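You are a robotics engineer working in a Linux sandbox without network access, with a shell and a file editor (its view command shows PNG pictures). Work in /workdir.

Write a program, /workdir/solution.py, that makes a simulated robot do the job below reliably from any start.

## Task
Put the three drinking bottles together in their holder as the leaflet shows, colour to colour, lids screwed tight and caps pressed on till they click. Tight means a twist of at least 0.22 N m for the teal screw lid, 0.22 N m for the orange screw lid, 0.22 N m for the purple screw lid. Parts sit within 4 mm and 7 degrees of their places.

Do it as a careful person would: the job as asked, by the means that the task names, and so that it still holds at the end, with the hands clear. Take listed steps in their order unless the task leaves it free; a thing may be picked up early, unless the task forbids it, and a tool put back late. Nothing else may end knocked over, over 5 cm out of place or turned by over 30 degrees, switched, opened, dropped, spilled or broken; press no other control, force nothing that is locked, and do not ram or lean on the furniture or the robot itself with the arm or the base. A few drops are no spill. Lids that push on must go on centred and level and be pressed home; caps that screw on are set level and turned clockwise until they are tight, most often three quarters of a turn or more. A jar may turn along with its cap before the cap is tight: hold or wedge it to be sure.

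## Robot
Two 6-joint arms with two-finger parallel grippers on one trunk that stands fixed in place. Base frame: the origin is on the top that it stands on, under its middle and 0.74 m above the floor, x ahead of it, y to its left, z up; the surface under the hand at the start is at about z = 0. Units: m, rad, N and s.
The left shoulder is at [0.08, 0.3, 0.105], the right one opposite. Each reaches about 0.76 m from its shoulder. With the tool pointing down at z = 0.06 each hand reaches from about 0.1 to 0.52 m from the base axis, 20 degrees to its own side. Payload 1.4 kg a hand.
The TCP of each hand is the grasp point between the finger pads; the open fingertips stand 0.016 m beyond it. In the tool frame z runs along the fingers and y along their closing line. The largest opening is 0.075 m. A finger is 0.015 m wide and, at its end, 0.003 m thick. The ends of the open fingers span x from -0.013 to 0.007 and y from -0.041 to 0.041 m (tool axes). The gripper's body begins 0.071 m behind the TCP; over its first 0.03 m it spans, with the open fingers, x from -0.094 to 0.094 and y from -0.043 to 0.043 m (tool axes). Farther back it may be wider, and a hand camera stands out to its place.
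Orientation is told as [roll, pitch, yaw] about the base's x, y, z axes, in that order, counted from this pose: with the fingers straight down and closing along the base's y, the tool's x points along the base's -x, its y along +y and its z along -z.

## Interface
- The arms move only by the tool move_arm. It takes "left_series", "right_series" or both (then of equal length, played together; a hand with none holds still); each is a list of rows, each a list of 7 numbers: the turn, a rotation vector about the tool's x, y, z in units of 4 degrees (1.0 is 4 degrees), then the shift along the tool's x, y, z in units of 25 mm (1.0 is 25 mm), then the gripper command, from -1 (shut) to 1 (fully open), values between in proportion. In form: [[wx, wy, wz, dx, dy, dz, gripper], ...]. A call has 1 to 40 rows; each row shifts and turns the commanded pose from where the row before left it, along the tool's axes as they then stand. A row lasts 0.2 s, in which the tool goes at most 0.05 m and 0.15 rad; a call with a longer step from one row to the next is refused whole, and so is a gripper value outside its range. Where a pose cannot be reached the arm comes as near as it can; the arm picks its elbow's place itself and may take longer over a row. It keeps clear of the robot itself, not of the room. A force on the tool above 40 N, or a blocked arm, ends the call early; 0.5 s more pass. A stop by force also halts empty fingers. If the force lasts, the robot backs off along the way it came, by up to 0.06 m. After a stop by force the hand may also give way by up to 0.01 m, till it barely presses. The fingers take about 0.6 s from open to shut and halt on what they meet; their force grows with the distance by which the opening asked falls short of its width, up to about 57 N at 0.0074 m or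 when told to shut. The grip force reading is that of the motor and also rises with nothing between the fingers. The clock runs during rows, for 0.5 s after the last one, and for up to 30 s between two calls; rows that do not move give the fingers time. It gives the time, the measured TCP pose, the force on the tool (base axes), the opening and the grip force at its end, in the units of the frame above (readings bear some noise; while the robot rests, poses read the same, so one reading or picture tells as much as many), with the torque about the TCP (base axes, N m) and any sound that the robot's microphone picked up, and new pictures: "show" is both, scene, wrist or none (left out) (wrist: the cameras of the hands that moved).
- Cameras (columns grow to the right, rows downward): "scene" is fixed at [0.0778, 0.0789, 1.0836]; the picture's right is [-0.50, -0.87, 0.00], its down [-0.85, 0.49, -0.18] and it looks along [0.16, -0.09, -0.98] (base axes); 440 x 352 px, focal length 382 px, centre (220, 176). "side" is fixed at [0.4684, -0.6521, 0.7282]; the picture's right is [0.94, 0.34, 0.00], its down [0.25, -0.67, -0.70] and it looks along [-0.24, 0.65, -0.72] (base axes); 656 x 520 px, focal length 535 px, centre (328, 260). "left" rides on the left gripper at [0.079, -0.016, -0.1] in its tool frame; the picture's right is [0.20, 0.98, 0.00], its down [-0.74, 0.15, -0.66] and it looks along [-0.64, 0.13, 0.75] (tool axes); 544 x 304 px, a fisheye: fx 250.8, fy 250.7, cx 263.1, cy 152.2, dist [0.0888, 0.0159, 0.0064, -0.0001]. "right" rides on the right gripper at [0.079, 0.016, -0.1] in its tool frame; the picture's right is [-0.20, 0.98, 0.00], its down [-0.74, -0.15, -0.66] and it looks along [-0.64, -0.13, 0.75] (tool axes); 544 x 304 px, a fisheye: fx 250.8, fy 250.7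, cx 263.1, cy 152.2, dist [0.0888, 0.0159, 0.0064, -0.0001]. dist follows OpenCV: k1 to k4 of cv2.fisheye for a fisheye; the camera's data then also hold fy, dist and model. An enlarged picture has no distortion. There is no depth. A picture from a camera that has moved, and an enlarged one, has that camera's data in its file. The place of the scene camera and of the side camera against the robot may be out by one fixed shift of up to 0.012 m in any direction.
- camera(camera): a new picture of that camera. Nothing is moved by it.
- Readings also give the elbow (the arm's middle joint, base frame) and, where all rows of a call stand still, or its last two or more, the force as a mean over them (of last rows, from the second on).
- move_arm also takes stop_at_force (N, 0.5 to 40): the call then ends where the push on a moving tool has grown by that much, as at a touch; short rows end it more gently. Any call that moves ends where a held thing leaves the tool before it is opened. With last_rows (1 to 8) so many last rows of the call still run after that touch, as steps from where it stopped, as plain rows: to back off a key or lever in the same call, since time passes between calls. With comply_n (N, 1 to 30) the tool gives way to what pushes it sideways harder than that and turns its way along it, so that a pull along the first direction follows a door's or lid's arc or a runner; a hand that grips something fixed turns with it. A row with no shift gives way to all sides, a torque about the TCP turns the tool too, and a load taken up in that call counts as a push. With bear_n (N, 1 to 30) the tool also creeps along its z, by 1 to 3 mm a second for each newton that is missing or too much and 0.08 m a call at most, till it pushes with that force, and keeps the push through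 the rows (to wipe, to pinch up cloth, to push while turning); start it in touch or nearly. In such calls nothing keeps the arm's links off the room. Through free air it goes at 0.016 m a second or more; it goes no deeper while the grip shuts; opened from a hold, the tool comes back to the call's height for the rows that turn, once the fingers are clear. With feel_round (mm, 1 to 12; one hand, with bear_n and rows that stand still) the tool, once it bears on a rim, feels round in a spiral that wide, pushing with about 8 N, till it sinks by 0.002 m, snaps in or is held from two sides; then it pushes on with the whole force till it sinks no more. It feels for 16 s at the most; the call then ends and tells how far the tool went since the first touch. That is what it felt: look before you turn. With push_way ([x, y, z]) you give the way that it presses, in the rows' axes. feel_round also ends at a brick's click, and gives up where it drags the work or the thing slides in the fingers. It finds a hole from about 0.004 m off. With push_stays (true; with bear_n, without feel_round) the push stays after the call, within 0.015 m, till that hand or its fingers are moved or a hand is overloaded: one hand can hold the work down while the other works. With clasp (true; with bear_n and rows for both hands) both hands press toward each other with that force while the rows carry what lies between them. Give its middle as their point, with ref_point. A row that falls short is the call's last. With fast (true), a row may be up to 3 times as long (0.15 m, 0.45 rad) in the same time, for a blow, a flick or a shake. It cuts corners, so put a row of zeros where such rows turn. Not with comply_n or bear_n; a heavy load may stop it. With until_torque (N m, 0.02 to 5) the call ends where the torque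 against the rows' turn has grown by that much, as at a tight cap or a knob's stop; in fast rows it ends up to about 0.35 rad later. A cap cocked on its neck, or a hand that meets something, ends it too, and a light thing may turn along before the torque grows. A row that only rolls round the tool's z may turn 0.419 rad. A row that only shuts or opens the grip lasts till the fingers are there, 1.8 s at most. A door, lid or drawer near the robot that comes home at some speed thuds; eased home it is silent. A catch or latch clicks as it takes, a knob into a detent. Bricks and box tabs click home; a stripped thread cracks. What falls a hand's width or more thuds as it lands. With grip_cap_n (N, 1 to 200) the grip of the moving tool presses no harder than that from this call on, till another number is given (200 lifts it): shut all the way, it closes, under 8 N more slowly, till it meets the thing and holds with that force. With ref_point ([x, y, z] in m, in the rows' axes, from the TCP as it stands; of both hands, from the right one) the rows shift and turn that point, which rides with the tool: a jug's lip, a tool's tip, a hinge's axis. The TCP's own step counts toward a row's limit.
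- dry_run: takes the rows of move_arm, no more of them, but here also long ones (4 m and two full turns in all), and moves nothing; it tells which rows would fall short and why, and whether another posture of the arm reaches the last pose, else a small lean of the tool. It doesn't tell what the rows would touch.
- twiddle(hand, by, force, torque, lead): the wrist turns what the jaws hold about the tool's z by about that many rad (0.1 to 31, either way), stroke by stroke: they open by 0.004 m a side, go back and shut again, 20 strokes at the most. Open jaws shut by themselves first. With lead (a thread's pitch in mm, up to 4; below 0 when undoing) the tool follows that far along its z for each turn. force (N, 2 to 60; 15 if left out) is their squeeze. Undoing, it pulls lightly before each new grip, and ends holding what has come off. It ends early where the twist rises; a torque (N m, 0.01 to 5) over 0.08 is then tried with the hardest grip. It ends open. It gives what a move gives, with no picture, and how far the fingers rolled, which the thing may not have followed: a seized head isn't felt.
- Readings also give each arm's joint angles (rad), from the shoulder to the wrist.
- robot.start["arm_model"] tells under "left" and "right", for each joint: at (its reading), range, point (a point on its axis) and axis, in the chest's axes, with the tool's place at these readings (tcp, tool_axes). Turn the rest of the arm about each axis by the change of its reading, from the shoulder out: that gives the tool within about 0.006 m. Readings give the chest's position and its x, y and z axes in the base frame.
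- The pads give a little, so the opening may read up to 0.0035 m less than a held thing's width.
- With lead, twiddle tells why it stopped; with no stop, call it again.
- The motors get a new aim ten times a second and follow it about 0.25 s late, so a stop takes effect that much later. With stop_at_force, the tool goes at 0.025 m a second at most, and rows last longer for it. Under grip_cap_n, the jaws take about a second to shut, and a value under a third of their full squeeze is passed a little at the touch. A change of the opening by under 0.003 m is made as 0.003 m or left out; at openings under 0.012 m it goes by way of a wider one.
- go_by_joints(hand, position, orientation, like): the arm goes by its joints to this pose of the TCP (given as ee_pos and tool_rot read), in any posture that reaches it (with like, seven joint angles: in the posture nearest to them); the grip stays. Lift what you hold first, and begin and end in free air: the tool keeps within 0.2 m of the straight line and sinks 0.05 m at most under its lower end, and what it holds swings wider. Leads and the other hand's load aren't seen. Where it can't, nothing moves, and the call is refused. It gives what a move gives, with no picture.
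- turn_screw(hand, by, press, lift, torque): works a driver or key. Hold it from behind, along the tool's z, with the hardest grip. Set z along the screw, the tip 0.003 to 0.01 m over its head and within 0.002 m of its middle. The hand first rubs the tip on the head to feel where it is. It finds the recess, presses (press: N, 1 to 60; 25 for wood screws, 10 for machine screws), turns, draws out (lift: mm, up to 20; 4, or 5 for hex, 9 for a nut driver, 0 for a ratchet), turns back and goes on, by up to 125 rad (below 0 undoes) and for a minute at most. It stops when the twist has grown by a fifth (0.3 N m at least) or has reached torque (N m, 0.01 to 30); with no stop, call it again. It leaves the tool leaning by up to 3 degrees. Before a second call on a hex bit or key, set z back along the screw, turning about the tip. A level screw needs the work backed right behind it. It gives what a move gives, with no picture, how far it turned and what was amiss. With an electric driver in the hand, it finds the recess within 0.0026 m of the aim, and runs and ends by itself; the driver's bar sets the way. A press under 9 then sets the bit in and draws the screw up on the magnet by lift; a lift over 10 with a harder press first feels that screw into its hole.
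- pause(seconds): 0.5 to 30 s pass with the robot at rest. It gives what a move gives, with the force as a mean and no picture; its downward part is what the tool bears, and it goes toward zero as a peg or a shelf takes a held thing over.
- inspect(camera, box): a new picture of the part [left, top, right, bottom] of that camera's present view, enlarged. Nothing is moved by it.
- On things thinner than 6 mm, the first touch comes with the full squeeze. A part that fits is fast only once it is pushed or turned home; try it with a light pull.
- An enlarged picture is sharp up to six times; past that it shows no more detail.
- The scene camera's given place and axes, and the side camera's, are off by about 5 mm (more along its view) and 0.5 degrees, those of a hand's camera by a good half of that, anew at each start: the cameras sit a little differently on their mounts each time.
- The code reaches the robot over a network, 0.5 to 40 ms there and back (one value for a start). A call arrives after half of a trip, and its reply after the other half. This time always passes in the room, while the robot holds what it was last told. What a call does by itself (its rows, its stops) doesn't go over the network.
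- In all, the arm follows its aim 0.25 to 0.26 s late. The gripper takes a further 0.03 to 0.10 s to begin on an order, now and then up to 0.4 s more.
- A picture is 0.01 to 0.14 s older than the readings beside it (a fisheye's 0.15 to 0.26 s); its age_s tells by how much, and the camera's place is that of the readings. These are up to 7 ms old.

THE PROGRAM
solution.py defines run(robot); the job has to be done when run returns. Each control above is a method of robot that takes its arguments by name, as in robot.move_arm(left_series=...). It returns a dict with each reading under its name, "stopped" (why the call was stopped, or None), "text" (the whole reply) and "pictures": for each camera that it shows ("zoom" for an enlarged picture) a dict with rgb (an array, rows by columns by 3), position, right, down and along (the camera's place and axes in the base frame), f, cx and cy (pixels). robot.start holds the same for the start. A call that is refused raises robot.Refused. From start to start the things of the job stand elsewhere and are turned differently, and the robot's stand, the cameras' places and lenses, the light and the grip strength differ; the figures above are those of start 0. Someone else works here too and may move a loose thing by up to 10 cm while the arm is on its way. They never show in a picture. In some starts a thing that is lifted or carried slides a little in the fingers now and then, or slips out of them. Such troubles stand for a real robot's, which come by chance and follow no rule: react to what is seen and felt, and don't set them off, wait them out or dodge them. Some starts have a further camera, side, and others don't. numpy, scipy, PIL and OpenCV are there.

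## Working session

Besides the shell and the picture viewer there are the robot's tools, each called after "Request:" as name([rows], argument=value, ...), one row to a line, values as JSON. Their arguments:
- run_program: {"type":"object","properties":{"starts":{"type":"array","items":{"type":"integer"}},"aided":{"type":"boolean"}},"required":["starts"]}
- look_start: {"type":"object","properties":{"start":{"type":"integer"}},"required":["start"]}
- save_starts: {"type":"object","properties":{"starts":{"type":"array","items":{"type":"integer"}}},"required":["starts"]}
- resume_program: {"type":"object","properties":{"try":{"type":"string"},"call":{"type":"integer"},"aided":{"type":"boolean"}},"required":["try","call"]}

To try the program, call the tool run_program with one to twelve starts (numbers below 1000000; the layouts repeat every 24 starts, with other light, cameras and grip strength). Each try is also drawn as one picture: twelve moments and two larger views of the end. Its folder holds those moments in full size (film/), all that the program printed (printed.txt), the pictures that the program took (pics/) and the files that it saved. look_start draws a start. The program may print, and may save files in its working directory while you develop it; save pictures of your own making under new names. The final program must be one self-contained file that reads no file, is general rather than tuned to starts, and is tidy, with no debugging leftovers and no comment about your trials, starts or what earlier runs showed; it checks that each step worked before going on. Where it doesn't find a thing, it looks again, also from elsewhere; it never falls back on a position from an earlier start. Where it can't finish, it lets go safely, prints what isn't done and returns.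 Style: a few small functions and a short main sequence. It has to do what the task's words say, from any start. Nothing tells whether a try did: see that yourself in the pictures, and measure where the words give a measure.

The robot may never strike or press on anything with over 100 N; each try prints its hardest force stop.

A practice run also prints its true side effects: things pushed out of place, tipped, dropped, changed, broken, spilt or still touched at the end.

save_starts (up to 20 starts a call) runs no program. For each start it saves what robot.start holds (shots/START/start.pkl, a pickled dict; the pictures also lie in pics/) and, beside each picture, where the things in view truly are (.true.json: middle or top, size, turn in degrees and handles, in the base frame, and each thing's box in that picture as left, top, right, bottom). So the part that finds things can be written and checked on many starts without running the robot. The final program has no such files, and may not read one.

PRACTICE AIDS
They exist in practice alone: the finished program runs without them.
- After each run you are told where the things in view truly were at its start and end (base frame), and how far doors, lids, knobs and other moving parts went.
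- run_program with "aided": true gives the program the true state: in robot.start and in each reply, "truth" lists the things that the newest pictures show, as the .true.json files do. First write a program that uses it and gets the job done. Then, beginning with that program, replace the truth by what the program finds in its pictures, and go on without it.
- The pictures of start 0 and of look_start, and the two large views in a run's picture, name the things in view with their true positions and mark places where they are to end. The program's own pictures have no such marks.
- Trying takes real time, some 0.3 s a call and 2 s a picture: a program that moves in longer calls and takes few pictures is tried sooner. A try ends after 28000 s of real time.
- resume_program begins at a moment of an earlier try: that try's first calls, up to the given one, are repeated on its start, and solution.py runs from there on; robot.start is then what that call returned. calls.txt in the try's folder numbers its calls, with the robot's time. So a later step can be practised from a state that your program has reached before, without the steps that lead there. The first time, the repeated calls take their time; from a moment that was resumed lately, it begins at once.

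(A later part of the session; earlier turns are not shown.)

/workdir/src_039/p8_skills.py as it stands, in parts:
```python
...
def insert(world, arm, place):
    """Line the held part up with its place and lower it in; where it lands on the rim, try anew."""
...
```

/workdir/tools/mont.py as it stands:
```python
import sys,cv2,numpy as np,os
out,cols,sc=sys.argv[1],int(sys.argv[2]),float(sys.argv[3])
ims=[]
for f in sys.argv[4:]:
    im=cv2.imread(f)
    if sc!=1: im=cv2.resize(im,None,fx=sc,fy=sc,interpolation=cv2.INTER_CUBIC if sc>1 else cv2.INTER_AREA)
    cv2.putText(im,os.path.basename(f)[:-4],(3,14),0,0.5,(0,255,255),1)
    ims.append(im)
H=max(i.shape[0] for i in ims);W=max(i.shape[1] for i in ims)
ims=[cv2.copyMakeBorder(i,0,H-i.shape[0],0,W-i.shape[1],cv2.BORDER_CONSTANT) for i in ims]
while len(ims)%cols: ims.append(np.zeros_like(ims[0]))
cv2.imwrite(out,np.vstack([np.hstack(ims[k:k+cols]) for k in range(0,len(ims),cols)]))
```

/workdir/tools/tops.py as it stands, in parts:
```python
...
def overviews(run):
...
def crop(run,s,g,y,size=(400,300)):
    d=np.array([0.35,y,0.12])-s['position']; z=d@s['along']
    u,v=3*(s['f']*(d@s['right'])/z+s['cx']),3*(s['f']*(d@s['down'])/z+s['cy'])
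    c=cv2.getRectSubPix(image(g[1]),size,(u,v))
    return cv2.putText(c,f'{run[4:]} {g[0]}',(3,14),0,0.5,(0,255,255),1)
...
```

Request:
run_program(starts=[120,121,122,123,124,125,126,127,128,129,130,131])

```text
start 120: the program ran to its end; ended at 1337 s after 1052 calls; force stops 0; side effects: none; picture: runs/039_start120/film.png
truly, at the start (base frame, m): teal drinking bottle middle [0.395, 0.193, 0.065], turned 21.0 degrees; white fruit basket middle [0.22, 0.459, 0.037], turned -73.0 degrees; white straw middle [0.46, -0.206, 0.083], turned -90.0 degrees; orange drinking bottle middle [0.166, 0.126, 0.029], turned 93.0 degrees; white fruit basket middle [0.242, 0.305, 0.045], turned 57.0 degrees; white straw middle [0.46, -0.282, 0.083], turned -90.0 degrees; purple drinking bottle middle [0.494, 0.091, 0.029], turned 176.0 degrees; white fruit basket middle [0.499, 0.399, 0.045], turned -85.0 degrees; white straw middle [0.46, -0.358, 0.083], turned -90.0 degrees; teal screw lid middle [0.354, -0.354, 0.026], turned 180.0 degrees; teal dust cap middle [0.251, -0.355, 0.026], turned 26.0 degrees; orange screw lid middle [0.364, -0.197, 0.026], turned 145.0 degrees; orange dust cap middle [0.21, -0.2, 0.022], turned -46.0 degrees; purple screw lid middle [0.373, -0.282, 0.026], turned -90.0 degrees; purple dust cap middle [0.172, -0.287, 0.018], turned -92.0 degrees; grey bottle board middle [0.368, 0.298, 0.025], turned -90.0 degrees
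truly, at the end (base frame, m): teal drinking bottle middle [0.35, 0.094, 0.065], turned -143.0 degrees; white fruit basket middle [0.35, 0.094, 0.097], turned 115.0 degrees; white straw middle [0.35, 0.009, 0.093], turned -56.0 degrees; orange drinking bottle middle [0.35, 0.009, 0.065], turned 45.0 degrees; white fruit basket middle [0.351, 0.009, 0.097], turned -115.0 degrees; white straw middle [0.35, 0.094, 0.093], turned -102.0 degrees; purple drinking bottle middle [0.35, -0.077, 0.065], turned -5.0 degrees; white fruit basket middle [0.351, -0.077, 0.097], turned 49.0 degrees; white straw middle [0.351, -0.077, 0.093], turned -42.0 degrees; teal screw lid middle [0.35, 0.094, 0.128], turned 46.0 degrees; teal dust cap middle [0.35, 0.094, 0.158], turned 128.0 degrees; orange screw lid middle [0.35, 0.009, 0.128], turned 3.0 degrees; orange dust cap middle [0.35, 0.009, 0.158], turned 4.0 degrees; purple screw lid middle [0.35, -0.077, 0.128], turned 130.0 degrees; purple dust cap middle [0.35, -0.077, 0.158], turned 62.0 degrees; yellow tube plug middle [0.197, -0.662, 0.008], turned -90.0 degrees
Trouble: the purple bottle slipped out of the fingers.
Trouble: the basket or a thing beside it does not show where it was.
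All three bottles are put together.

start 121: the program ran to its end; ended at 1289 s after 1011 calls; force stops 0; side effects: none; picture: runs/039_start121/film.png
truly, at the start (base frame, m): teal drinking bottle middle [0.59, 0.396, 0.029], turned -97.0 degrees; white fruit basket middle [0.285, 0.609, 0.037], turned -16.0 degrees; white straw middle [0.46, -0.056, 0.083], turned -90.0 degrees; orange drinking bottle middle [0.428, 0.372, 0.065], turned -90.0 degrees; white fruit basket middle [0.189, 0.395, 0.037], turned 34.0 degrees; white straw middle [0.46, -0.132, 0.083], turned -90.0 degrees; purple drinking bottle middle [0.488, 0.559, 0.065], turned -147.0 degrees; white fruit basket middle [0.279, 0.337, 0.045], turned -32.0 degrees; white straw middle [0.46, -0.208, 0.083], turned -90.0 degrees; teal screw lid middle [0.373, -0.208, 0.026], turned -90.0 degrees; teal dust cap middle [0.288, -0.264, 0.022], turned -107.0 degrees; orange screw lid middle [0.405, -0.048, 0.026], turned -84.0 degrees; orange dust cap middle [0.241, -0.137, 0.026], turned 93.0 degrees; purple screw lid middle [0.373, -0.132, 0.026], turned -90.0 degrees; purple dust cap middle [0.255, -0.055, 0.026], turned 139.0 degrees; grey straw board middle [0.368, -0.132, 0.027], turned -90.0 degrees
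truly, at the end (base frame, m): teal drinking bottle middle [0.35, 0.244, 0.065], turned 39.0 degrees; white fruit basket middle [0.35, 0.245, 0.097], turned 154.0 degrees; white straw middle [0.35, 0.073, 0.093], turned -71.0 degrees; orange drinking bottle middle [0.35, 0.159, 0.065], turned 84.0 degrees; white fruit basket middle [0.35, 0.159, 0.097], turned 163.0 degrees; white straw middle [0.35, 0.159, 0.093], turned -63.0 degrees; purple drinking bottle middle [0.35, 0.073, 0.065], turned 8.0 degrees; white fruit basket middle [0.35, 0.073, 0.097], turned 177.0 degrees; white straw middle [0.35, 0.245, 0.093], turned -56.0 degrees; teal screw lid middle [0.35, 0.244, 0.128], turned 177.0 degrees; teal dust cap middle [0.35, 0.244, 0.158], turned -94.0 degrees; orange screw lid middle [0.35, 0.159, 0.128], turned -160.0 degrees; orange dust cap middle [0.35, 0.159, 0.158], turned 134.0 degrees; purple screw lid middle [0.35, 0.073, 0.128], turned 146.0 degrees; purple dust cap middle [0.35, 0.073, 0.158], turned 159.0 degrees; yellow tube middle [0.085, -0.552, 0.004]
Trouble: the left arm cannot follow a straight line.
All three bottles are put together.

start 122: the program ran to its end; ended at 1482 s after 1141 calls; force stops 1, the hardest at 40 N; side effects: none; picture: runs/039_start122/film.png
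truly, at the start (base frame, m): teal drinking bottle middle [0.383, 0.354, 0.065], turned 36.0 degrees; white fruit basket middle [0.275, 0.514, 0.037], turned -124.0 degrees; white straw middle [0.46, -0.15, 0.083], turned -89.0 degrees; orange drinking bottle middle [0.525, 0.138, 0.029], turned 174.0 degrees; white fruit basket middle [0.306, 0.348, 0.045], turned -90.0 degrees; white straw middle [0.461, -0.227, 0.083], turned -89.0 degrees; purple drinking bottle middle [0.424, 0.454, 0.065], turned 25.0 degrees; white fruit basket middle [0.248, 0.235, 0.045], turned 6.0 degrees; white straw middle [0.462, -0.303, 0.083], turned -92.0 degrees; teal screw lid middle [0.321, -0.267, 0.026], turned -49.0 degrees; teal dust cap middle [0.222, -0.337, 0.022], turned 103.0 degrees; orange screw lid middle [0.52, -0.287, 0.024], turned 159.0 degrees; orange dust cap middle [0.236, -0.211, 0.026], turned -172.0 degrees; purple screw lid middle [0.363, -0.165, 0.026], turned -59.0 degrees; purple dust cap middle [0.283, -0.154, 0.026], turned -89.0 degrees; grey straw board middle [0.369, -0.229, 0.027], turned -89.0 degrees
truly, at the end (base frame, m): teal drinking bottle middle [0.351, 0.144, 0.065], turned -23.0 degrees; white straw middle [0.351, 0.144, 0.093], turned -85.0 degrees; orange drinking bottle middle [0.351, 0.058, 0.065], turned 134.0 degrees; white fruit basket middle [0.349, -0.029, 0.097], turned -174.0 degrees; white straw middle [0.351, 0.059, 0.093], turned -48.0 degrees; purple drinking bottle middle [0.349, -0.029, 0.065], turned -36.0 degrees; white fruit basket middle [0.351, 0.058, 0.097], turned -157.0 degrees; white straw middle [0.349, -0.028, 0.093], turned -81.0 degrees; teal screw lid middle [0.351, 0.144, 0.128], turned -52.0 degrees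; teal dust cap middle [0.351, 0.144, 0.158], turned 130.0 degrees; orange screw lid middle [0.351, 0.058, 0.128], turned 63.0 degrees; orange dust cap middle [0.351, 0.058, 0.158], turned -137.0 degrees; purple screw lid middle [0.349, -0.029, 0.128], turned -55.0 degrees; purple dust cap middle [0.349, -0.029, 0.158], turned -78.0 degrees; yellow tube plug middle [0.197, -0.612, 0.008], turned -90.0 degrees; yellow tube middle [0.085, -0.652, 0.004]
Trouble: the orange bottle slipped out of the fingers.
Trouble: the stroke was stopped: stopped in row 20 (left hand): the force on the tool passed its limit at 40 N (the readings are from after the stop); the commanded pose is now the measured one.
All three bottles are put together.

start 123: the program ran to its end; ended at 1318 s after 1036 calls; force stops 0; side effects: none; picture: runs/039_start123/film.png
truly, at the start (base frame, m): teal drinking bottle middle [0.591, 0.435, 0.029], turned 90.0 degrees; white fruit basket middle [0.234, 0.398, 0.045], turned 4.0 degrees; white straw middle [0.472, -0.205, 0.083], turned -90.0 degrees; orange drinking bottle middle [0.39, 0.2, 0.065], turned -169.0 degrees; white fruit basket middle [0.234, 0.28, 0.045], turned 44.0 degrees; white straw middle [0.472, -0.281, 0.083], turned -90.0 degrees; purple drinking bottle middle [0.477, 0.289, 0.065], turned -154.0 degrees; white fruit basket middle [0.357, 0.363, 0.045], turned 19.0 degrees; white straw middle [0.473, -0.357, 0.083], turned -90.0 degrees; teal screw lid middle [0.4, -0.39, 0.026], turned -146.0 degrees; teal dust cap middle [0.152, -0.433, 0.018], turned 163.0 degrees; orange screw lid middle [0.385, -0.205, 0.026], turned -90.0 degrees; orange dust cap middle [0.259, -0.209, 0.026], turned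 -71.0 degrees; purple screw lid middle [0.385, -0.281, 0.026], turned -90.0 degrees; purple dust cap middle [0.292, -0.349, 0.026], turned 39.0 degrees; grey bottle board middle [0.368, 0.298, 0.025], turned -90.0 degrees
truly, at the end (base frame, m): teal drinking bottle middle [0.351, 0.095, 0.065], turned -85.0 degrees; white fruit basket middle [0.35, 0.008, 0.097], turned 111.0 degrees; orange drinking bottle middle [0.35, 0.008, 0.065], turned 13.0 degrees; white fruit basket middle [0.349, -0.078, 0.097], turned -128.0 degrees; purple drinking bottle middle [0.349, -0.078, 0.065], turned 14.0 degrees; white fruit basket middle [0.351, 0.095, 0.097], turned 154.0 degrees; white straw middle [0.351, 0.095, 0.093], turned -32.0 degrees; teal screw lid middle [0.351, 0.095, 0.128], turned 80.0 degrees; teal dust cap middle [0.351, 0.095, 0.158], turned -42.0 degrees; orange screw lid middle [0.35, 0.008, 0.128], turned 113.0 degrees; orange dust cap middle [0.35, 0.008, 0.158], turned -55.0 degrees; purple screw lid middle [0.349, -0.078, 0.128], turned 160.0 degrees; purple dust cap middle [0.349, -0.078, 0.158], turned 102.0 degrees; yellow tube plug middle [0.197, -0.662, 0.008], turned -90.0 degrees; yellow tube middle [0.085, -0.702, 0.004]; grey bottle board middle [0.368, 0.298, 0.025], turned -90.0 degrees
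All three bottles are put together.

start 124: the program ran to its end; ended at 1527 s after 1152 calls; force stops 0; side effects: none; picture: runs/039_start124/film.png
truly, at the start (base frame, m): teal drinking bottle middle [0.581, 0.463, 0.029], turned -93.0 degrees; white fruit basket middle [0.173, 0.428, 0.037], turned -155.0 degrees; white straw middle [0.457, -0.109, 0.083], turned -89.0 degrees; orange drinking bottle middle [0.477, 0.291, 0.065], turned -101.0 degrees; white fruit basket middle [0.248, 0.398, 0.045], turned 88.0 degrees; white straw middle [0.458, -0.184, 0.083], turned -89.0 degrees; purple drinking bottle middle [0.398, 0.502, 0.065], turned -95.0 degrees; white fruit basket middle [0.255, 0.214, 0.021], turned 1.0 degrees; white straw middle [0.459, -0.261, 0.083], turned -94.0 degrees; teal screw lid middle [0.358, -0.285, 0.026], turned 164.0 degrees; teal dust cap middle [0.246, -0.261, 0.026], turned -167.0 degrees; orange screw lid middle [0.37, -0.083, 0.026], turned -14.0 degrees; orange dust cap middle [0.214, -0.177, 0.023], turned 117.0 degrees; purple screw lid middle [0.518, -0.225, 0.023], turned 120.0 degrees; purple dust cap middle [0.295, -0.123, 0.026], turned -127.0 degrees; grey straw board middle [0.366, -0.186, 0.027], turned -89.0 degrees
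truly, at the end (base frame, m): teal drinking bottle middle [0.35, 0.194, 0.065], turned 114.0 degrees; white fruit basket middle [0.349, 0.022, 0.097], turned -36.0 degrees; white straw middle [0.349, 0.021, 0.093], turned -86.0 degrees; orange drinking bottle middle [0.35, 0.108, 0.065], turned 69.0 degrees; white fruit basket middle [0.35, 0.109, 0.097], turned -157.0 degrees; white straw middle [0.35, 0.108, 0.093], turned -79.0 degrees; purple drinking bottle middle [0.349, 0.022, 0.065], turned 74.0 degrees; white fruit basket middle [0.35, 0.195, 0.097], turned -126.0 degrees; white straw middle [0.35, 0.194, 0.093], turned -76.0 degrees; teal screw lid middle [0.35, 0.194, 0.128], turned 36.0 degrees; teal dust cap middle [0.35, 0.194, 0.158], turned -110.0 degrees; orange screw lid middle [0.35, 0.108, 0.128], turned -177.0 degrees; orange dust cap middle [0.35, 0.108, 0.158], turned -177.0 degrees; purple screw lid middle [0.349, 0.022, 0.128], turned 40.0 degrees; purple dust cap middle [0.349, 0.022, 0.158], turned -117.0 degrees; yellow tube plug middle [0.197, -0.562, 0.008], turned -90.0 degrees
All three bottles are put together.

start 125: the program ran to its end; ended at 1265 s after 1011 calls; force stops 0; side effects: none; picture: runs/039_start125/film.png
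truly, at the start (base frame, m): teal drinking bottle middle [0.428, 0.298, 0.065], turned -90.0 degrees; white fruit basket middle [0.182, 0.268, 0.037], turned 53.0 degrees; white straw middle [0.46, -0.205, 0.083], turned -88.0 degrees; orange drinking bottle middle [0.48, 0.191, 0.065], turned 168.0 degrees; white fruit basket middle [0.306, 0.298, 0.045], turned -90.0 degrees; white straw middle [0.463, -0.281, 0.083], turned -88.0 degrees; purple drinking bottle middle [0.436, 0.393, 0.065], turned 171.0 degrees; white fruit basket middle [0.375, 0.198, 0.045], turned -106.0 degrees; white straw middle [0.465, -0.357, 0.083], turned -88.0 degrees; teal screw lid middle [0.378, -0.36, 0.026], turned -88.0 degrees; teal dust cap middle [0.288, -0.39, 0.026], turned -50.0 degrees; orange screw lid middle [0.373, -0.208, 0.026], turned -88.0 degrees; orange dust cap middle [0.225, -0.41, 0.022], turned 86.0 degrees; purple screw lid middle [0.376, -0.284, 0.026], turned -88.0 degrees; purple dust cap middle [0.296, -0.278, 0.026], turned 135.0 degrees; grey bottle board middle [0.368, 0.298, 0.025], turned -90.0 degrees
truly, at the end (base frame, m): teal drinking bottle middle [0.35, 0.095, 0.065], turned 1.0 degrees; white fruit basket middle [0.349, -0.078, 0.097], turned -171.0 degrees; white straw middle [0.351, 0.095, 0.093], turned -47.0 degrees; orange drinking bottle middle [0.35, 0.009, 0.065], turned -3.0 degrees; white fruit basket middle [0.35, 0.095, 0.097], turned 25.0 degrees; white straw middle [0.349, -0.077, 0.093], turned -54.0 degrees; purple drinking bottle middle [0.349, -0.078, 0.065], turned -30.0 degrees; white fruit basket middle [0.35, 0.008, 0.097], turned 90.0 degrees; white straw middle [0.35, 0.009, 0.093], turned -38.0 degrees;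 teal screw lid middle [0.35, 0.095, 0.128], turned 151.0 degrees; teal dust cap middle [0.35, 0.095, 0.158], turned 44.0 degrees; orange screw lid middle [0.35, 0.009, 0.128], turned 102.0 degrees; orange dust cap middle [0.35, 0.009, 0.158], turned -159.0 degrees; purple screw lid middle [0.349, -0.078, 0.128], turned 160.0 degrees; purple dust cap middle [0.349, -0.078, 0.158], turned -175.0 degrees; yellow tube plug middle [0.197, -0.662, 0.008], turned -90.0 degrees
All three bottles are put together.

start 126: the program ran to its end; ended at 1221 s after 994 calls; force stops 0; side effects: none; picture: runs/039_start126/film.png
truly, at the start (base frame, m): teal drinking bottle middle [0.499, 0.262, 0.065], turned -54.0 degrees; white fruit basket middle [0.261, 0.268, 0.045], turned -114.0 degrees; white straw middle [0.46, -0.306, 0.083], turned -90.0 degrees; orange drinking bottle middle [0.481, 0.101, 0.065], turned -142.0 degrees; white fruit basket middle [0.191, 0.18, 0.037], turned 79.0 degrees; white straw middle [0.46, -0.382, 0.083], turned -90.0 degrees; purple drinking bottle middle [0.384, 0.296, 0.065], turned 161.0 degrees; white fruit basket middle [0.351, 0.118, 0.045], turned -71.0 degrees; white straw middle [0.46, -0.458, 0.083], turned -90.0 degrees; teal screw lid middle [0.373, -0.458, 0.026], turned -90.0 degrees; teal dust cap middle [0.166, -0.381, 0.018], turned 70.0 degrees; orange screw lid middle [0.246, -0.273, 0.024], turned -161.0 degrees; orange dust cap middle [0.155, -0.515, 0.018], turned 167.0 degrees; purple screw lid middle [0.373, -0.382, 0.026], turned -90.0 degrees; purple dust cap middle [0.245, -0.439, 0.026], turned -119.0 degrees; grey bottle board middle [0.368, 0.198, 0.025], turned -90.0 degrees
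truly, at the end (base frame, m): teal drinking bottle middle [0.35, -0.006, 0.065], turned 112.0 degrees; white fruit basket middle [0.35, -0.006, 0.097], turned 75.0 degrees; white straw middle [0.35, -0.178, 0.093], turned -35.0 degrees; orange drinking bottle middle [0.35, -0.093, 0.065], turned 44.0 degrees; white fruit basket middle [0.35, -0.178, 0.097], turned 159.0 degrees; white straw middle [0.35, -0.092, 0.093], turned -42.0 degrees; purple drinking bottle middle [0.35, -0.177, 0.065], turned -131.0 degrees; white fruit basket middle [0.35, -0.093, 0.097], turned 124.0 degrees; white straw middle [0.35, -0.006, 0.093], turned -71.0 degrees; teal screw lid middle [0.35, -0.006, 0.128], turned -144.0 degrees; teal dust cap middle [0.35, -0.006, 0.158], turned -137.0 degrees; orange screw lid middle [0.35, -0.093, 0.128], turned 61.0 degrees; orange dust cap middle [0.35, -0.093, 0.158], turned -84.0 degrees; purple screw lid middle [0.35, -0.177, 0.128], turned 74.0 degrees; purple dust cap middle [0.35, -0.177, 0.158], turned -56.0 degrees; grey straw board middle [0.367, -0.381, 0.027], turned -90.0 degrees
All three bottles are put together.

start 127: the program ran to its end; ended at 1566 s after 1109 calls; force stops 0; side effects: none; picture: runs/039_start127/film.png
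truly, at the start (base frame, m): teal drinking bottle middle [0.368, 0.458, 0.065], turned 177.0 degrees; white fruit basket middle [0.265, 0.63, 0.037], turned -90.0 degrees; white straw middle [0.401, 0.007, 0.083], turned -87.0 degrees; orange drinking bottle middle [0.465, 0.3, 0.029], turned -177.0 degrees; white fruit basket middle [0.193, 0.589, 0.045], turned -177.0 degrees; white straw middle [0.405, -0.069, 0.083], turned -87.0 degrees; purple drinking bottle middle [0.357, 0.598, 0.065], turned 103.0 degrees; white fruit basket middle [0.197, 0.296, 0.021], turned -178.0 degrees; white straw middle [0.409, -0.145, 0.083], turned -87.0 degrees; teal screw lid middle [0.467, -0.126, 0.024], turned 15.0 degrees; teal dust cap middle [0.178, -0.212, 0.022], turned -66.0 degrees; orange screw lid middle [0.339, 0.015, 0.026], turned -154.0 degrees; orange dust cap middle [0.229, -0.078, 0.026], turned -87.0 degrees; purple screw lid middle [0.343, -0.079, 0.026], turned 90.0 degrees; purple dust cap middle [0.181, -0.025, 0.026], turned -10.0 degrees; wooden bottle holder middle [0.29, 0.208, 0.017], turned -90.0 degrees
truly, at the end (base frame, m): teal drinking bottle middle [0.301, 0.294, 0.065], turned 5.0 degrees; white fruit basket middle [0.3, 0.209, 0.097], turned 52.0 degrees; white straw middle [0.302, 0.294, 0.093], turned -60.0 degrees; orange drinking bottle middle [0.3, 0.208, 0.065], turned 86.0 degrees; white fruit basket middle [0.3, 0.122, 0.097], turned -61.0 degrees; white straw middle [0.3, 0.123, 0.093], turned -61.0 degrees; purple drinking bottle middle [0.3, 0.122, 0.065], turned -121.0 degrees; white fruit basket middle [0.302, 0.294, 0.097], turned 112.0 degrees; white straw middle [0.3, 0.209, 0.093], turned -45.0 degrees; teal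 screw lid middle [0.301, 0.294, 0.128], turned -46.0 degrees; teal dust cap middle [0.301, 0.294, 0.158], turned 4.0 degrees; orange screw lid middle [0.3, 0.208, 0.128], turned 132.0 degrees; orange dust cap middle [0.3, 0.208, 0.158], turned -47.0 degrees; purple screw lid middle [0.3, 0.122, 0.128], turned -27.0 degrees; purple dust cap middle [0.3, 0.122, 0.158], turned 24.0 degrees; yellow tube plug middle [0.147, -0.462, 0.008], turned -90.0 degrees
All three bottles are put together.

start 128: the program ran to its end; ended at 1320 s after 1065 calls; force stops 0; side effects: none; picture: runs/039_start128/film.png
truly, at the start (base frame, m): teal drinking bottle middle [0.474, 0.299, 0.065], turned 81.0 degrees; white fruit basket middle [0.294, 0.455, 0.037], turned -177.0 degrees; white straw middle [0.46, -0.206, 0.083], turned -90.0 degrees; orange drinking bottle middle [0.381, 0.209, 0.065], turned -121.0 degrees; white fruit basket middle [0.188, 0.423, 0.037], turned -139.0 degrees; white straw middle [0.461, -0.284, 0.083], turned -90.0 degrees; purple drinking bottle middle [0.453, 0.406, 0.065], turned 83.0 degrees; white fruit basket middle [0.157, 0.141, 0.022], turned 99.0 degrees; white straw middle [0.46, -0.358, 0.083], turned -90.0 degrees; teal screw lid middle [0.386, -0.385, 0.026], turned 119.0 degrees; teal dust cap middle [0.177, -0.314, 0.018], turned -161.0 degrees; orange screw lid middle [0.411, -0.213, 0.026], turned -93.0 degrees; orange dust cap middle [0.259, -0.318, 0.026], turned -64.0 degrees; purple screw lid middle [0.373, -0.282, 0.026], turned -90.0 degrees; purple dust cap middle [0.161, -0.231, 0.018], turned -125.0 degrees; grey straw board middle [0.368, -0.282, 0.027], turned -90.0 degrees
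truly, at the end (base frame, m): teal drinking bottle middle [0.351, 0.094, 0.065], turned -95.0 degrees; white fruit basket middle [0.351, 0.094, 0.097], turned -39.0 degrees; white straw middle [0.35, -0.078, 0.093], turned -42.0 degrees; orange drinking bottle middle [0.35, 0.007, 0.065], turned 43.0 degrees; white fruit basket middle [0.349, -0.078, 0.097], turned -71.0 degrees; white straw middle [0.351, 0.094, 0.093], turned -49.0 degrees; purple drinking bottle middle [0.35, -0.078, 0.065], turned -151.0 degrees; white fruit basket middle [0.35, 0.007, 0.097], turned 61.0 degrees; white straw middle [0.35, 0.006, 0.093], turned -41.0 degrees; teal screw lid middle [0.351, 0.094, 0.128], turned 32.0 degrees; teal dust cap middle [0.351, 0.094, 0.158], turned -45.0 degrees; orange screw lid middle [0.35, 0.007, 0.128], turned 121.0 degrees; orange dust cap middle [0.35, 0.007, 0.158], turned 15.0 degrees; purple screw lid middle [0.35, -0.078, 0.128], turned 132.0 degrees; purple dust cap middle [0.35, -0.078, 0.158], turned 5.0 degrees; yellow tube plug middle [0.197, -0.662, 0.008], turned -90.0 degrees
All three bottles are put together.

start 129: the program ran to its end; ended at 1275 s after 1027 calls; force stops 0; side effects: none; picture: runs/039_start129/film.png
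truly, at the start (base frame, m): teal drinking bottle middle [0.496, 0.413, 0.065], turned -97.0 degrees; white fruit basket middle [0.166, 0.374, 0.037], turned 80.0 degrees; white straw middle [0.46, -0.106, 0.083], turned -90.0 degrees; orange drinking bottle middle [0.428, 0.322, 0.065], turned -90.0 degrees; white fruit basket middle [0.226, 0.561, 0.037], turned -179.0 degrees; white straw middle [0.46, -0.182, 0.083], turned -90.0 degrees; purple drinking bottle middle [0.435, 0.493, 0.065], turned 5.0 degrees; white fruit basket middle [0.356, 0.449, 0.045], turned 57.0 degrees; white straw middle [0.46, -0.26, 0.083], turned -90.0 degrees; teal screw lid middle [0.344, -0.29, 0.026], turned 1.0 degrees; teal dust cap middle [0.278, -0.219, 0.026], turned -136.0 degrees; orange screw lid middle [0.398, -0.092, 0.026], turned 56.0 degrees; orange dust cap middle [0.294, -0.141, 0.026], turned -154.0 degrees; purple screw lid middle [0.373, -0.182, 0.026], turned -90.0 degrees; purple dust cap middle [0.223, -0.289, 0.023], turned -93.0 degrees; grey straw board middle [0.368, -0.182, 0.027], turned -90.0 degrees
truly, at the end (base frame, m): teal drinking bottle middle [0.35, 0.194, 0.065], turned 4.0 degrees; white fruit basket middle [0.35, 0.195, 0.097], turned 123.0 degrees; white straw middle [0.351, 0.023, 0.093], turned -79.0 degrees; orange drinking bottle middle [0.35, 0.109, 0.065], turned 73.0 degrees; white fruit basket middle [0.35, 0.108, 0.097], turned -168.0 degrees; white straw middle [0.35, 0.195, 0.093], turned -47.0 degrees; purple drinking bottle middle [0.351, 0.023, 0.065], turned 138.0 degrees; white fruit basket middle [0.351, 0.022, 0.097], turned -172.0 degrees; white straw middle [0.35, 0.109, 0.093], turned -51.0 degrees; teal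 screw lid middle [0.35, 0.194, 0.128], turned -155.0 degrees; teal dust cap middle [0.35, 0.194, 0.158], turned -85.0 degrees; orange screw lid middle [0.35, 0.109, 0.128], turned -57.0 degrees; orange dust cap middle [0.35, 0.109, 0.158], turned -131.0 degrees; purple screw lid middle [0.351, 0.023, 0.128], turned 117.0 degrees; purple dust cap middle [0.351, 0.023, 0.158], turned 38.0 degrees; yellow tube plug middle [0.197, -0.562, 0.008], turned -90.0 degrees
Trouble: the basket or a thing beside it does not show where it was.
All three bottles are put together.

start 130: the program ran to its end; ended at 1296 s after 1041 calls; force stops 0; side effects: none; picture: runs/039_start130/film.png
truly, at the start (base frame, m): teal drinking bottle middle [0.592, 0.399, 0.029], turned 78.0 degrees; white fruit basket middle [0.17, 0.515, 0.037], turned -47.0 degrees; white straw middle [0.468, -0.058, 0.083], turned -87.0 degrees; orange drinking bottle middle [0.448, 0.246, 0.029], turned -1.0 degrees; white fruit basket middle [0.256, 0.453, 0.045], turned -77.0 degrees; white straw middle [0.472, -0.134, 0.083], turned -87.0 degrees; purple drinking bottle middle [0.252, 0.346, 0.065], turned -30.0 degrees; white fruit basket middle [0.345, 0.348, 0.045], turned 164.0 degrees; white straw middle [0.475, -0.21, 0.083], turned -87.0 degrees; teal screw lid middle [0.307, -0.031, 0.026], turned 93.0 degrees; teal dust cap middle [0.144, -0.164, 0.018], turned -12.0 degrees; orange screw lid middle [0.381, -0.062, 0.026], turned -87.0 degrees; orange dust cap middle [0.279, -0.181, 0.026], turned -170.0 degrees; purple screw lid middle [0.385, -0.138, 0.026], turned -87.0 degrees; purple dust cap middle [0.276, -0.108, 0.026], turned -46.0 degrees; wooden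 bottle holder middle [0.34, 0.158, 0.017], turned -90.0 degrees
truly, at the end (base frame, m): teal drinking bottle middle [0.352, 0.244, 0.065], turned -5.0 degrees; white fruit basket middle [0.352, 0.244, 0.097], turned -15.0 degrees; white straw middle [0.351, 0.073, 0.093], turned -69.0 degrees; orange drinking bottle middle [0.351, 0.158, 0.065], turned -167.0 degrees; white fruit basket middle [0.351, 0.159, 0.097], turned 89.0 degrees; white straw middle [0.352, 0.244, 0.093], turned -77.0 degrees; purple drinking bottle middle [0.35, 0.072, 0.065], turned 146.0 degrees; white fruit basket middle [0.35, 0.073, 0.097], turned -27.0 degrees; white straw middle [0.351, 0.159, 0.093], turned -24.0 degrees; teal screw lid middle [0.352, 0.244, 0.128], turned -102.0 degrees; teal dust cap middle [0.352, 0.244, 0.158], turned 119.0 degrees; orange screw lid middle [0.351, 0.158, 0.128], turned 101.0 degrees; orange dust cap middle [0.351, 0.158, 0.158], turned -130.0 degrees; purple screw lid middle [0.35, 0.072, 0.128], turned 145.0 degrees; purple dust cap middle [0.35, 0.072, 0.158], turned -19.0 degrees; yellow tube plug middle [0.197, -0.512, 0.008], turned -90.0 degrees
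Trouble: the teal bottle slipped out of the fingers.
All three bottles are put together.

start 131: the program ran to its end; ended at 4438 s after 3420 calls; force stops 0; side effects: none; picture: runs/039_start131/film.png
truly, at the start (base frame, m): teal drinking bottle middle [0.372, 0.493, 0.065], turned -179.0 degrees; white fruit basket middle [0.219, 0.51, 0.037], turned 1.0 degrees; white straw middle [0.472, -0.089, 0.083], turned -92.0 degrees; orange drinking bottle middle [0.475, 0.311, 0.065], turned -26.0 degrees; white fruit basket middle [0.242, 0.388, 0.045], turned 122.0 degrees; white straw middle [0.47, -0.165, 0.083], turned -92.0 degrees; purple drinking bottle middle [0.587, 0.345, 0.028], turned 83.0 degrees; white fruit basket middle [0.358, 0.35, 0.045], turned 157.0 degrees; white straw middle [0.467, -0.241, 0.083], turned -90.0 degrees; teal screw lid middle [0.32, -0.246, 0.026], turned -86.0 degrees; teal dust cap middle [0.198, -0.281, 0.018], turned -86.0 degrees; orange screw lid middle [0.395, -0.276, 0.026], turned -5.0 degrees; orange dust cap middle [0.157, -0.212, 0.018], turned -127.0 degrees; purple screw lid middle [0.383, -0.162, 0.026], turned -92.0 degrees; purple dust cap middle [0.159, -0.11, 0.018], turned 36.0 degrees; grey straw board middle [0.378, -0.162, 0.027], turned -92.0 degrees
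truly, at the end (base frame, m): teal drinking bottle middle [0.35, 0.194, 0.065], turned -35.0 degrees; white fruit basket middle [0.35, 0.194, 0.097], turned 115.0 degrees; orange drinking bottle middle [0.351, 0.108, 0.065], turned 106.0 degrees; white fruit basket middle [0.349, 0.022, 0.097], turned -142.0 degrees; white straw middle [0.351, 0.109, 0.093], turned -28.0 degrees; purple drinking bottle middle [0.349, 0.023, 0.065], turned -12.0 degrees; white fruit basket middle [0.351, 0.108, 0.097], turned -47.0 degrees; teal screw lid middle [0.35, 0.194, 0.128], turned 144.0 degrees; teal dust cap middle [0.35, 0.194, 0.158], turned -16.0 degrees; orange screw lid middle [0.351, 0.108, 0.128], turned -131.0 degrees; orange dust cap middle [0.351, 0.108, 0.158], turned 34.0 degrees; purple screw lid middle [0.349, 0.023, 0.128], turned 101.0 degrees; purple dust cap middle [0.349, 0.023, 0.158], turned 78.0 degrees; yellow tube plug middle [0.197, -0.562, 0.008], turned -90.0 degrees; yellow tube middle [0.085, -0.602, 0.004]; yellow tube plug middle [0.197, -0.642, 0.008], turned -90.0 degrees
Trouble: the orange bottle or a thing beside it does not show where it was.
Trouble: the basket or a thing beside it does not show where it was.
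All three bottles are put together.
```

```bash
cd /workdir; cat tools/tops.py; cat tools/wr.py; ls runs/039_start131 runs/039_start131/film; ls runs/039_start131/pics | wc -l; cat runs/039_start131/printed.txt
```

```text
"""tops.py run:y ...: crops of the three bottle tops from the last overviews"""
import sys,glob,json,os,cv2,numpy as np
def overviews(run):
    fs=sorted(glob.glob(f'/workdir/runs/{run}/pics/*_zoom.json'),key=lambda f:int(os.path.basename(f).split('_')[0]))
    s=json.load(open(f'/workdir/runs/{run}/pics/000_scene.json')); groups=[];last=(-9,9)
    for f in fs:
        j=json.load(open(f)); n=int(os.path.basename(f).split('_')[0])
        if j['position']==s['position'] and abs(j['f']/s['f']-3)<0.05:
            c,r=round((3*s['cx']-j['cx'])/440),round((3*s['cy']-j['cy'])/352); k=3*r+c
            if k<=last[1] or n-last[0]>8: groups.append((n,[]))
            groups[-1][1].append((r,c,f[:-4]+'png')); last=(n,k)
    return s,groups
def image(tiles):
    im=np.zeros((1056,1320,3),np.uint8)
    for r,c,f in tiles: im[352*r:352*r+352,440*c:440*c+440]=cv2.resize(cv2.imread(f),(440,352))
    return im
def crop(run,s,g,y,size=(400,300)):
    d=np.array([0.35,y,0.12])-s['position']; z=d@s['along']
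    u,v=3*(s['f']*(d@s['right'])/z+s['cx']),3*(s['f']*(d@s['down'])/z+s['cy'])
    c=cv2.getRectSubPix(image(g[1]),size,(u,v))
    return cv2.putText(c,f'{run[4:]} {g[0]}',(3,14),0,0.5,(0,255,255),1)
if __name__=='__main__':
    rows=[]
    for a in sys.argv[1:]:
        run,y=a.split(':'); s,G=overviews(run); print(run,[(n,len(t)) for n,t in G])
        rows.append(np.hstack([crop(run,s,g,float(y)) for g in G[-4:]]))
    cv2.imwrite('/workdir/view/tops.png',np.vstack(rows))
"""wr.py run from to cols scale [every]: montage of the hand cameras' pictures"""
import sys,glob,json,os,subprocess
run,a,b=sys.argv[1],int(sys.argv[2]),int(sys.argv[3])
s=json.load(open(f'/workdir/runs/{run}/pics/000_scene.json'))
fs=sorted(glob.glob(f'/workdir/runs/{run}/pics/*.json'),key=lambda f:int(os.path.basename(f).split('_')[0]))
fs=[f[:-4]+'png' for f in fs if a<=int(os.path.basename(f).split('_')[0])<=b and json.load(open(f))['position']!=s['position']]
fs=fs[::int(sys.argv[6]) if len(sys.argv)>6 else 1]
print(len(fs))
subprocess.run(['python','/workdir/tools/mont.py','/workdir/view/m.png',sys.argv[4],sys.argv[5],*fs])
runs/039_start131:
calls.txt
film
film.png
pics
printed.txt
solution.py

runs/039_start131/film:
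00_0s.png
01_105s.png
02_225s.png
03_368s.png
04_722s.png
05_1104s.png
06_1526s.png
07_2096s.png
08_2869s.png
09_3348s.png
10_3913s.png
11_4438s.png
4728
Trouble: the orange bottle or a thing beside it does not show where it was.
Trouble: the basket or a thing beside it does not show where it was.
All three bottles are put together.
```

View /workdir/runs/039_start131/film.png

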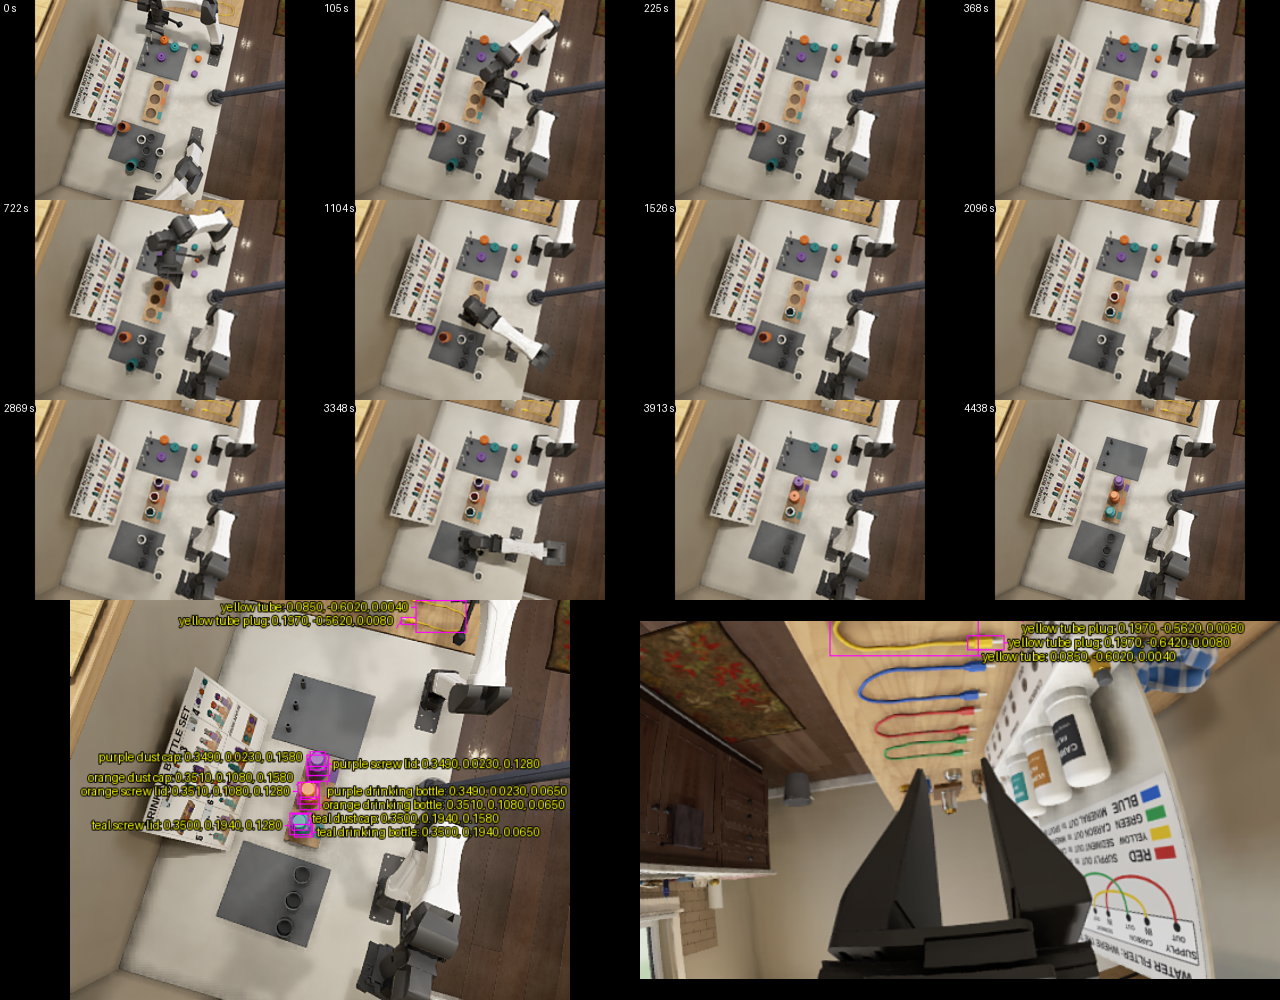

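```bash
cd /workdir; python tools/tops.py 039_start131:0.108 039_start123:0.008 039_start122:0.058
```

```text
039_start131 [(4, 9), (21, 9), (37, 9), (52, 9), (67, 9), (82, 9), (97, 9), (111, 9), (126, 9), (140, 9), (155, 9), (170, 9), (184, 9), (199, 9), (213, 9), (227, 9), (241, 9), (254, 9), (269, 9), (283, 9), (297, 9), (311, 9), (325, 9), (338, 9), (352, 9), (366, 9), (380, 9), (393, 9), (407, 9), (421, 9), (434, 9), (454, 9), (468, 9), (481, 9), (496, 9), (509, 9), (523, 9), (536, 9), (549, 9), (563, 9), (576, 9), (590, 9), (603, 9), (617, 9), (630, 9), (644, 9), (657, 9), (670, 9), (684, 9), (697, 9), (711, 9), (724, 9), (737, 9), (751, 9), (766, 9), (782, 9), (796, 9), (809, 9), (822, 9), (836, 9), (849, 9), (894, 9), (908, 9), (921, 9), (934, 9), (948, 9), (961, 9), (974, 9), (988, 9), (1001, 9), (1014, 9), (1027, 9), (1040, 9), (1054, 9), (1067, 9), (1080, 9), (1093, 9), (1107, 9), (1120, 9), (1133, 9), (1146, 9), (1160, 9), (1173, 9), (1186, 9), (1199, 9), (1212, 9), (1226, 9), (1239, 9), (1252, 9), (1265, 9), (1279, 9), (1292, 9), (1341, 9), (1354, 9), (1369, 9), (1382, 9), (1395, 9), (1408, 9), (1421, 9), (1435, 9), (1448, 9), (1461, 9), (1474, 9), (1487, 9), (1500, 9), (1514, 9), (1527, 9), (1540, 9), (1553, 9), (1566, 9), (1579, 9), (1593, 9), (1606, 9), (1619, 9), (1632, 9), (1645, 9), (1658, 9), (1672, 9), (1685, 9), (1698, 9), (1711, 9), (1724, 9), (1737, 9), (1766, 9), (1779, 9), (1792, 9), (1805, 9), (1818, 9), (1831, 9), (1844, 9), (1858, 9), (1871, 9), (1884, 9), (1897, 9), (1910, 9), (1923, 9), (1936, 9), (1950, 9), (1963, 9), (1979, 9), (1992, 9), (2005, 9), (2018, 9), (2037, 9), (2050, 9), (2063, 9), (2076, 9), (2089, 9), (2102, 9), (2115, 9), (2128, 9), (2142, 9), (2191, 9), (2204, 9), (2217, 9), (2230, 9), (2243, 9), (2259, 9), (2273, 9), (2286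, 9), (2299, 9), (2312, 9), (2325, 9), (2338, 9), (2354, 9), (2367, 9), (2382, 9), (2397, 9), (2410, 9), (2423, 9), (2436, 9), (2450, 9), (2463, 9), (2476, 9), (2489, 9), (2503, 9), (2516, 9), (2529, 9), (2542, 9), (2555, 9), (2568, 9), (2585, 9), (2649, 9), (2698, 9), (2744, 9), (2789, 9), (2920, 9), (2966, 9), (3051, 9), (3097, 9), (3183, 9), (3240, 9), (3301, 9), (3359, 9), (3403, 9), (3448, 9)]
039_start123 [(4, 9), (105, 9), (169, 9), (200, 9), (250, 9), (301, 9), (350, 9), (399, 9), (444, 9), (521, 9), (572, 9), (652, 9), (698, 9), (779, 9), (835, 9), (895, 9), (950, 9), (1002, 9), (1047, 9)]
039_start122 [(4, 9), (102, 9), (156, 9), (198, 9), (281, 9), (330, 9), (380, 9), (432, 9), (477, 9), (573, 9), (616, 9), (699, 9), (738, 9), (782, 9), (864, 9), (921, 9), (984, 9), (1047, 9), (1099, 9), (1153, 9)]
```

View /workdir/view/tops.png

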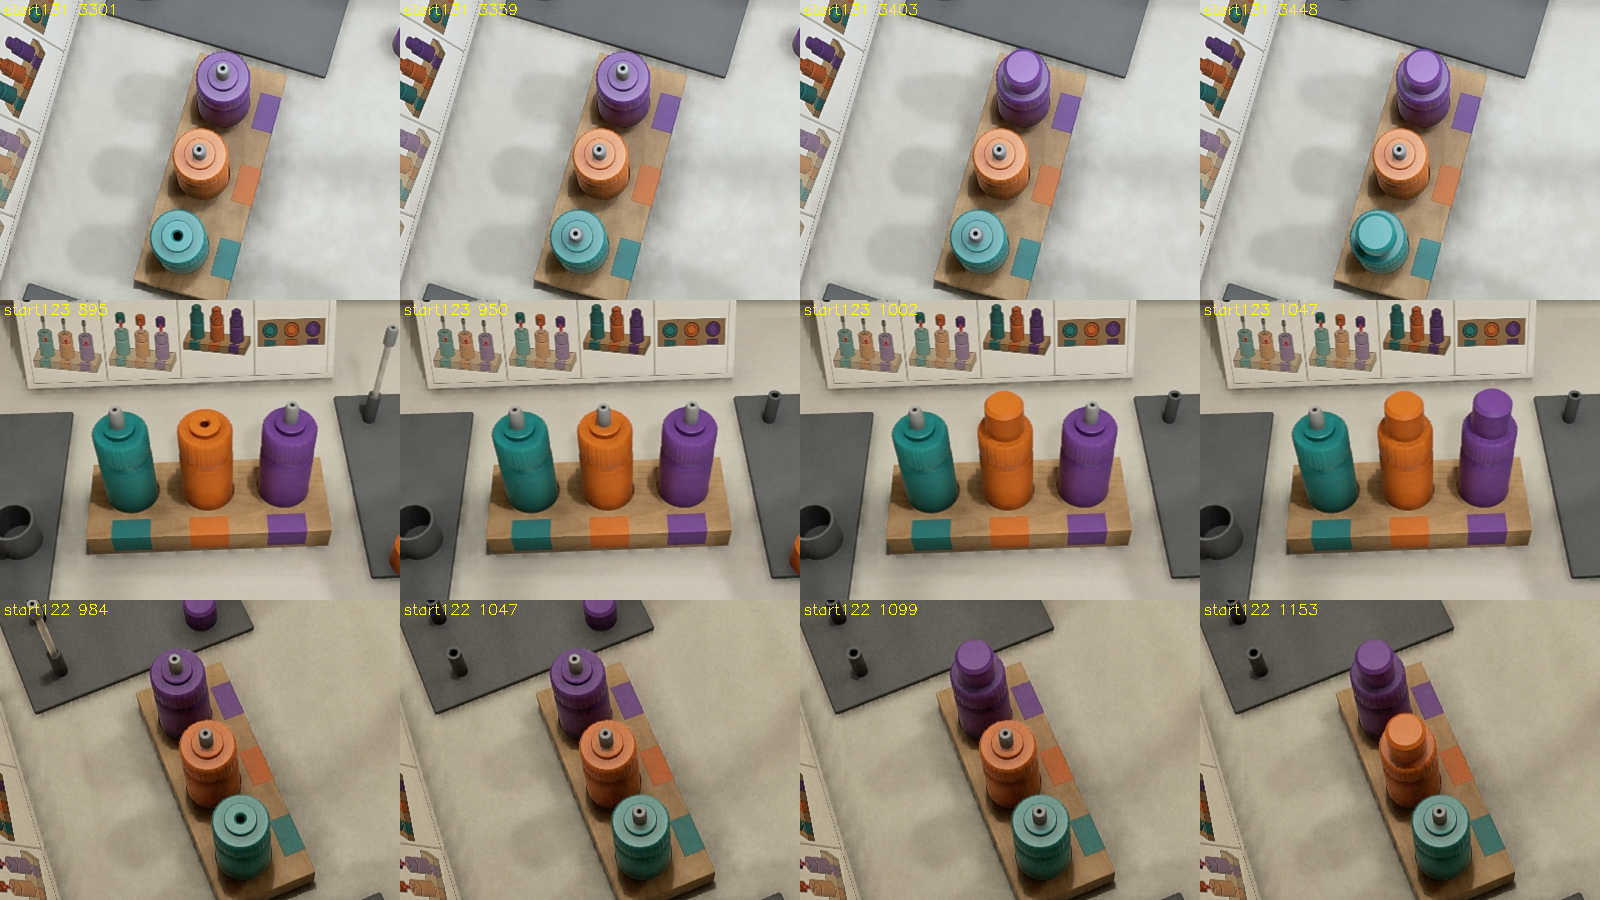

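```bash
cd /workdir; cat > tools/order.py <<'EOF'
"""order.py out run:y ...: the holder in every overview of a run, one row per run"""
import sys; sys.path.insert(0,'/workdir/tools')
from tops import *
rows=[]
for a in sys.argv[2:]:
    run,y=a.split(':'); s,G=overviews(run)
    if len(G)>24: G=G[::len(G)//5][:5]+G[-15:]
    tiles=[cv2.resize(crop(run,s,g,float(y),(330,330)),(160,160),interpolation=cv2.INTER_AREA) for g in G]
    tiles+=[np.zeros_like(tiles[0])]*(24-len(tiles))
    rows+= [np.hstack(tiles[:12]),np.hstack(tiles[12:24])]
cv2.imwrite(sys.argv[1],np.vstack(rows))
EOF
python tools/order.py view/o1.png 039_start120:0.009 039_start121:0.159 039_start122:0.058 039_start123:0.008
python tools/order.py view/o2.png 039_start124:0.108 039_start125:0.009 039_start126:-0.093 039_start127:0.208
python tools/order.py view/o3.png 039_start128:0.007 039_start129:0.109 039_start130:0.158 039_start131:0.108
head -5 runs/039_start122/calls.txt | cut -c1-300
```

```text
1 5.1 s move_arm
2 10.1 s move_arm
3 10.1 s inspect
4 10.2 s inspect
5 10.2 s inspect
```

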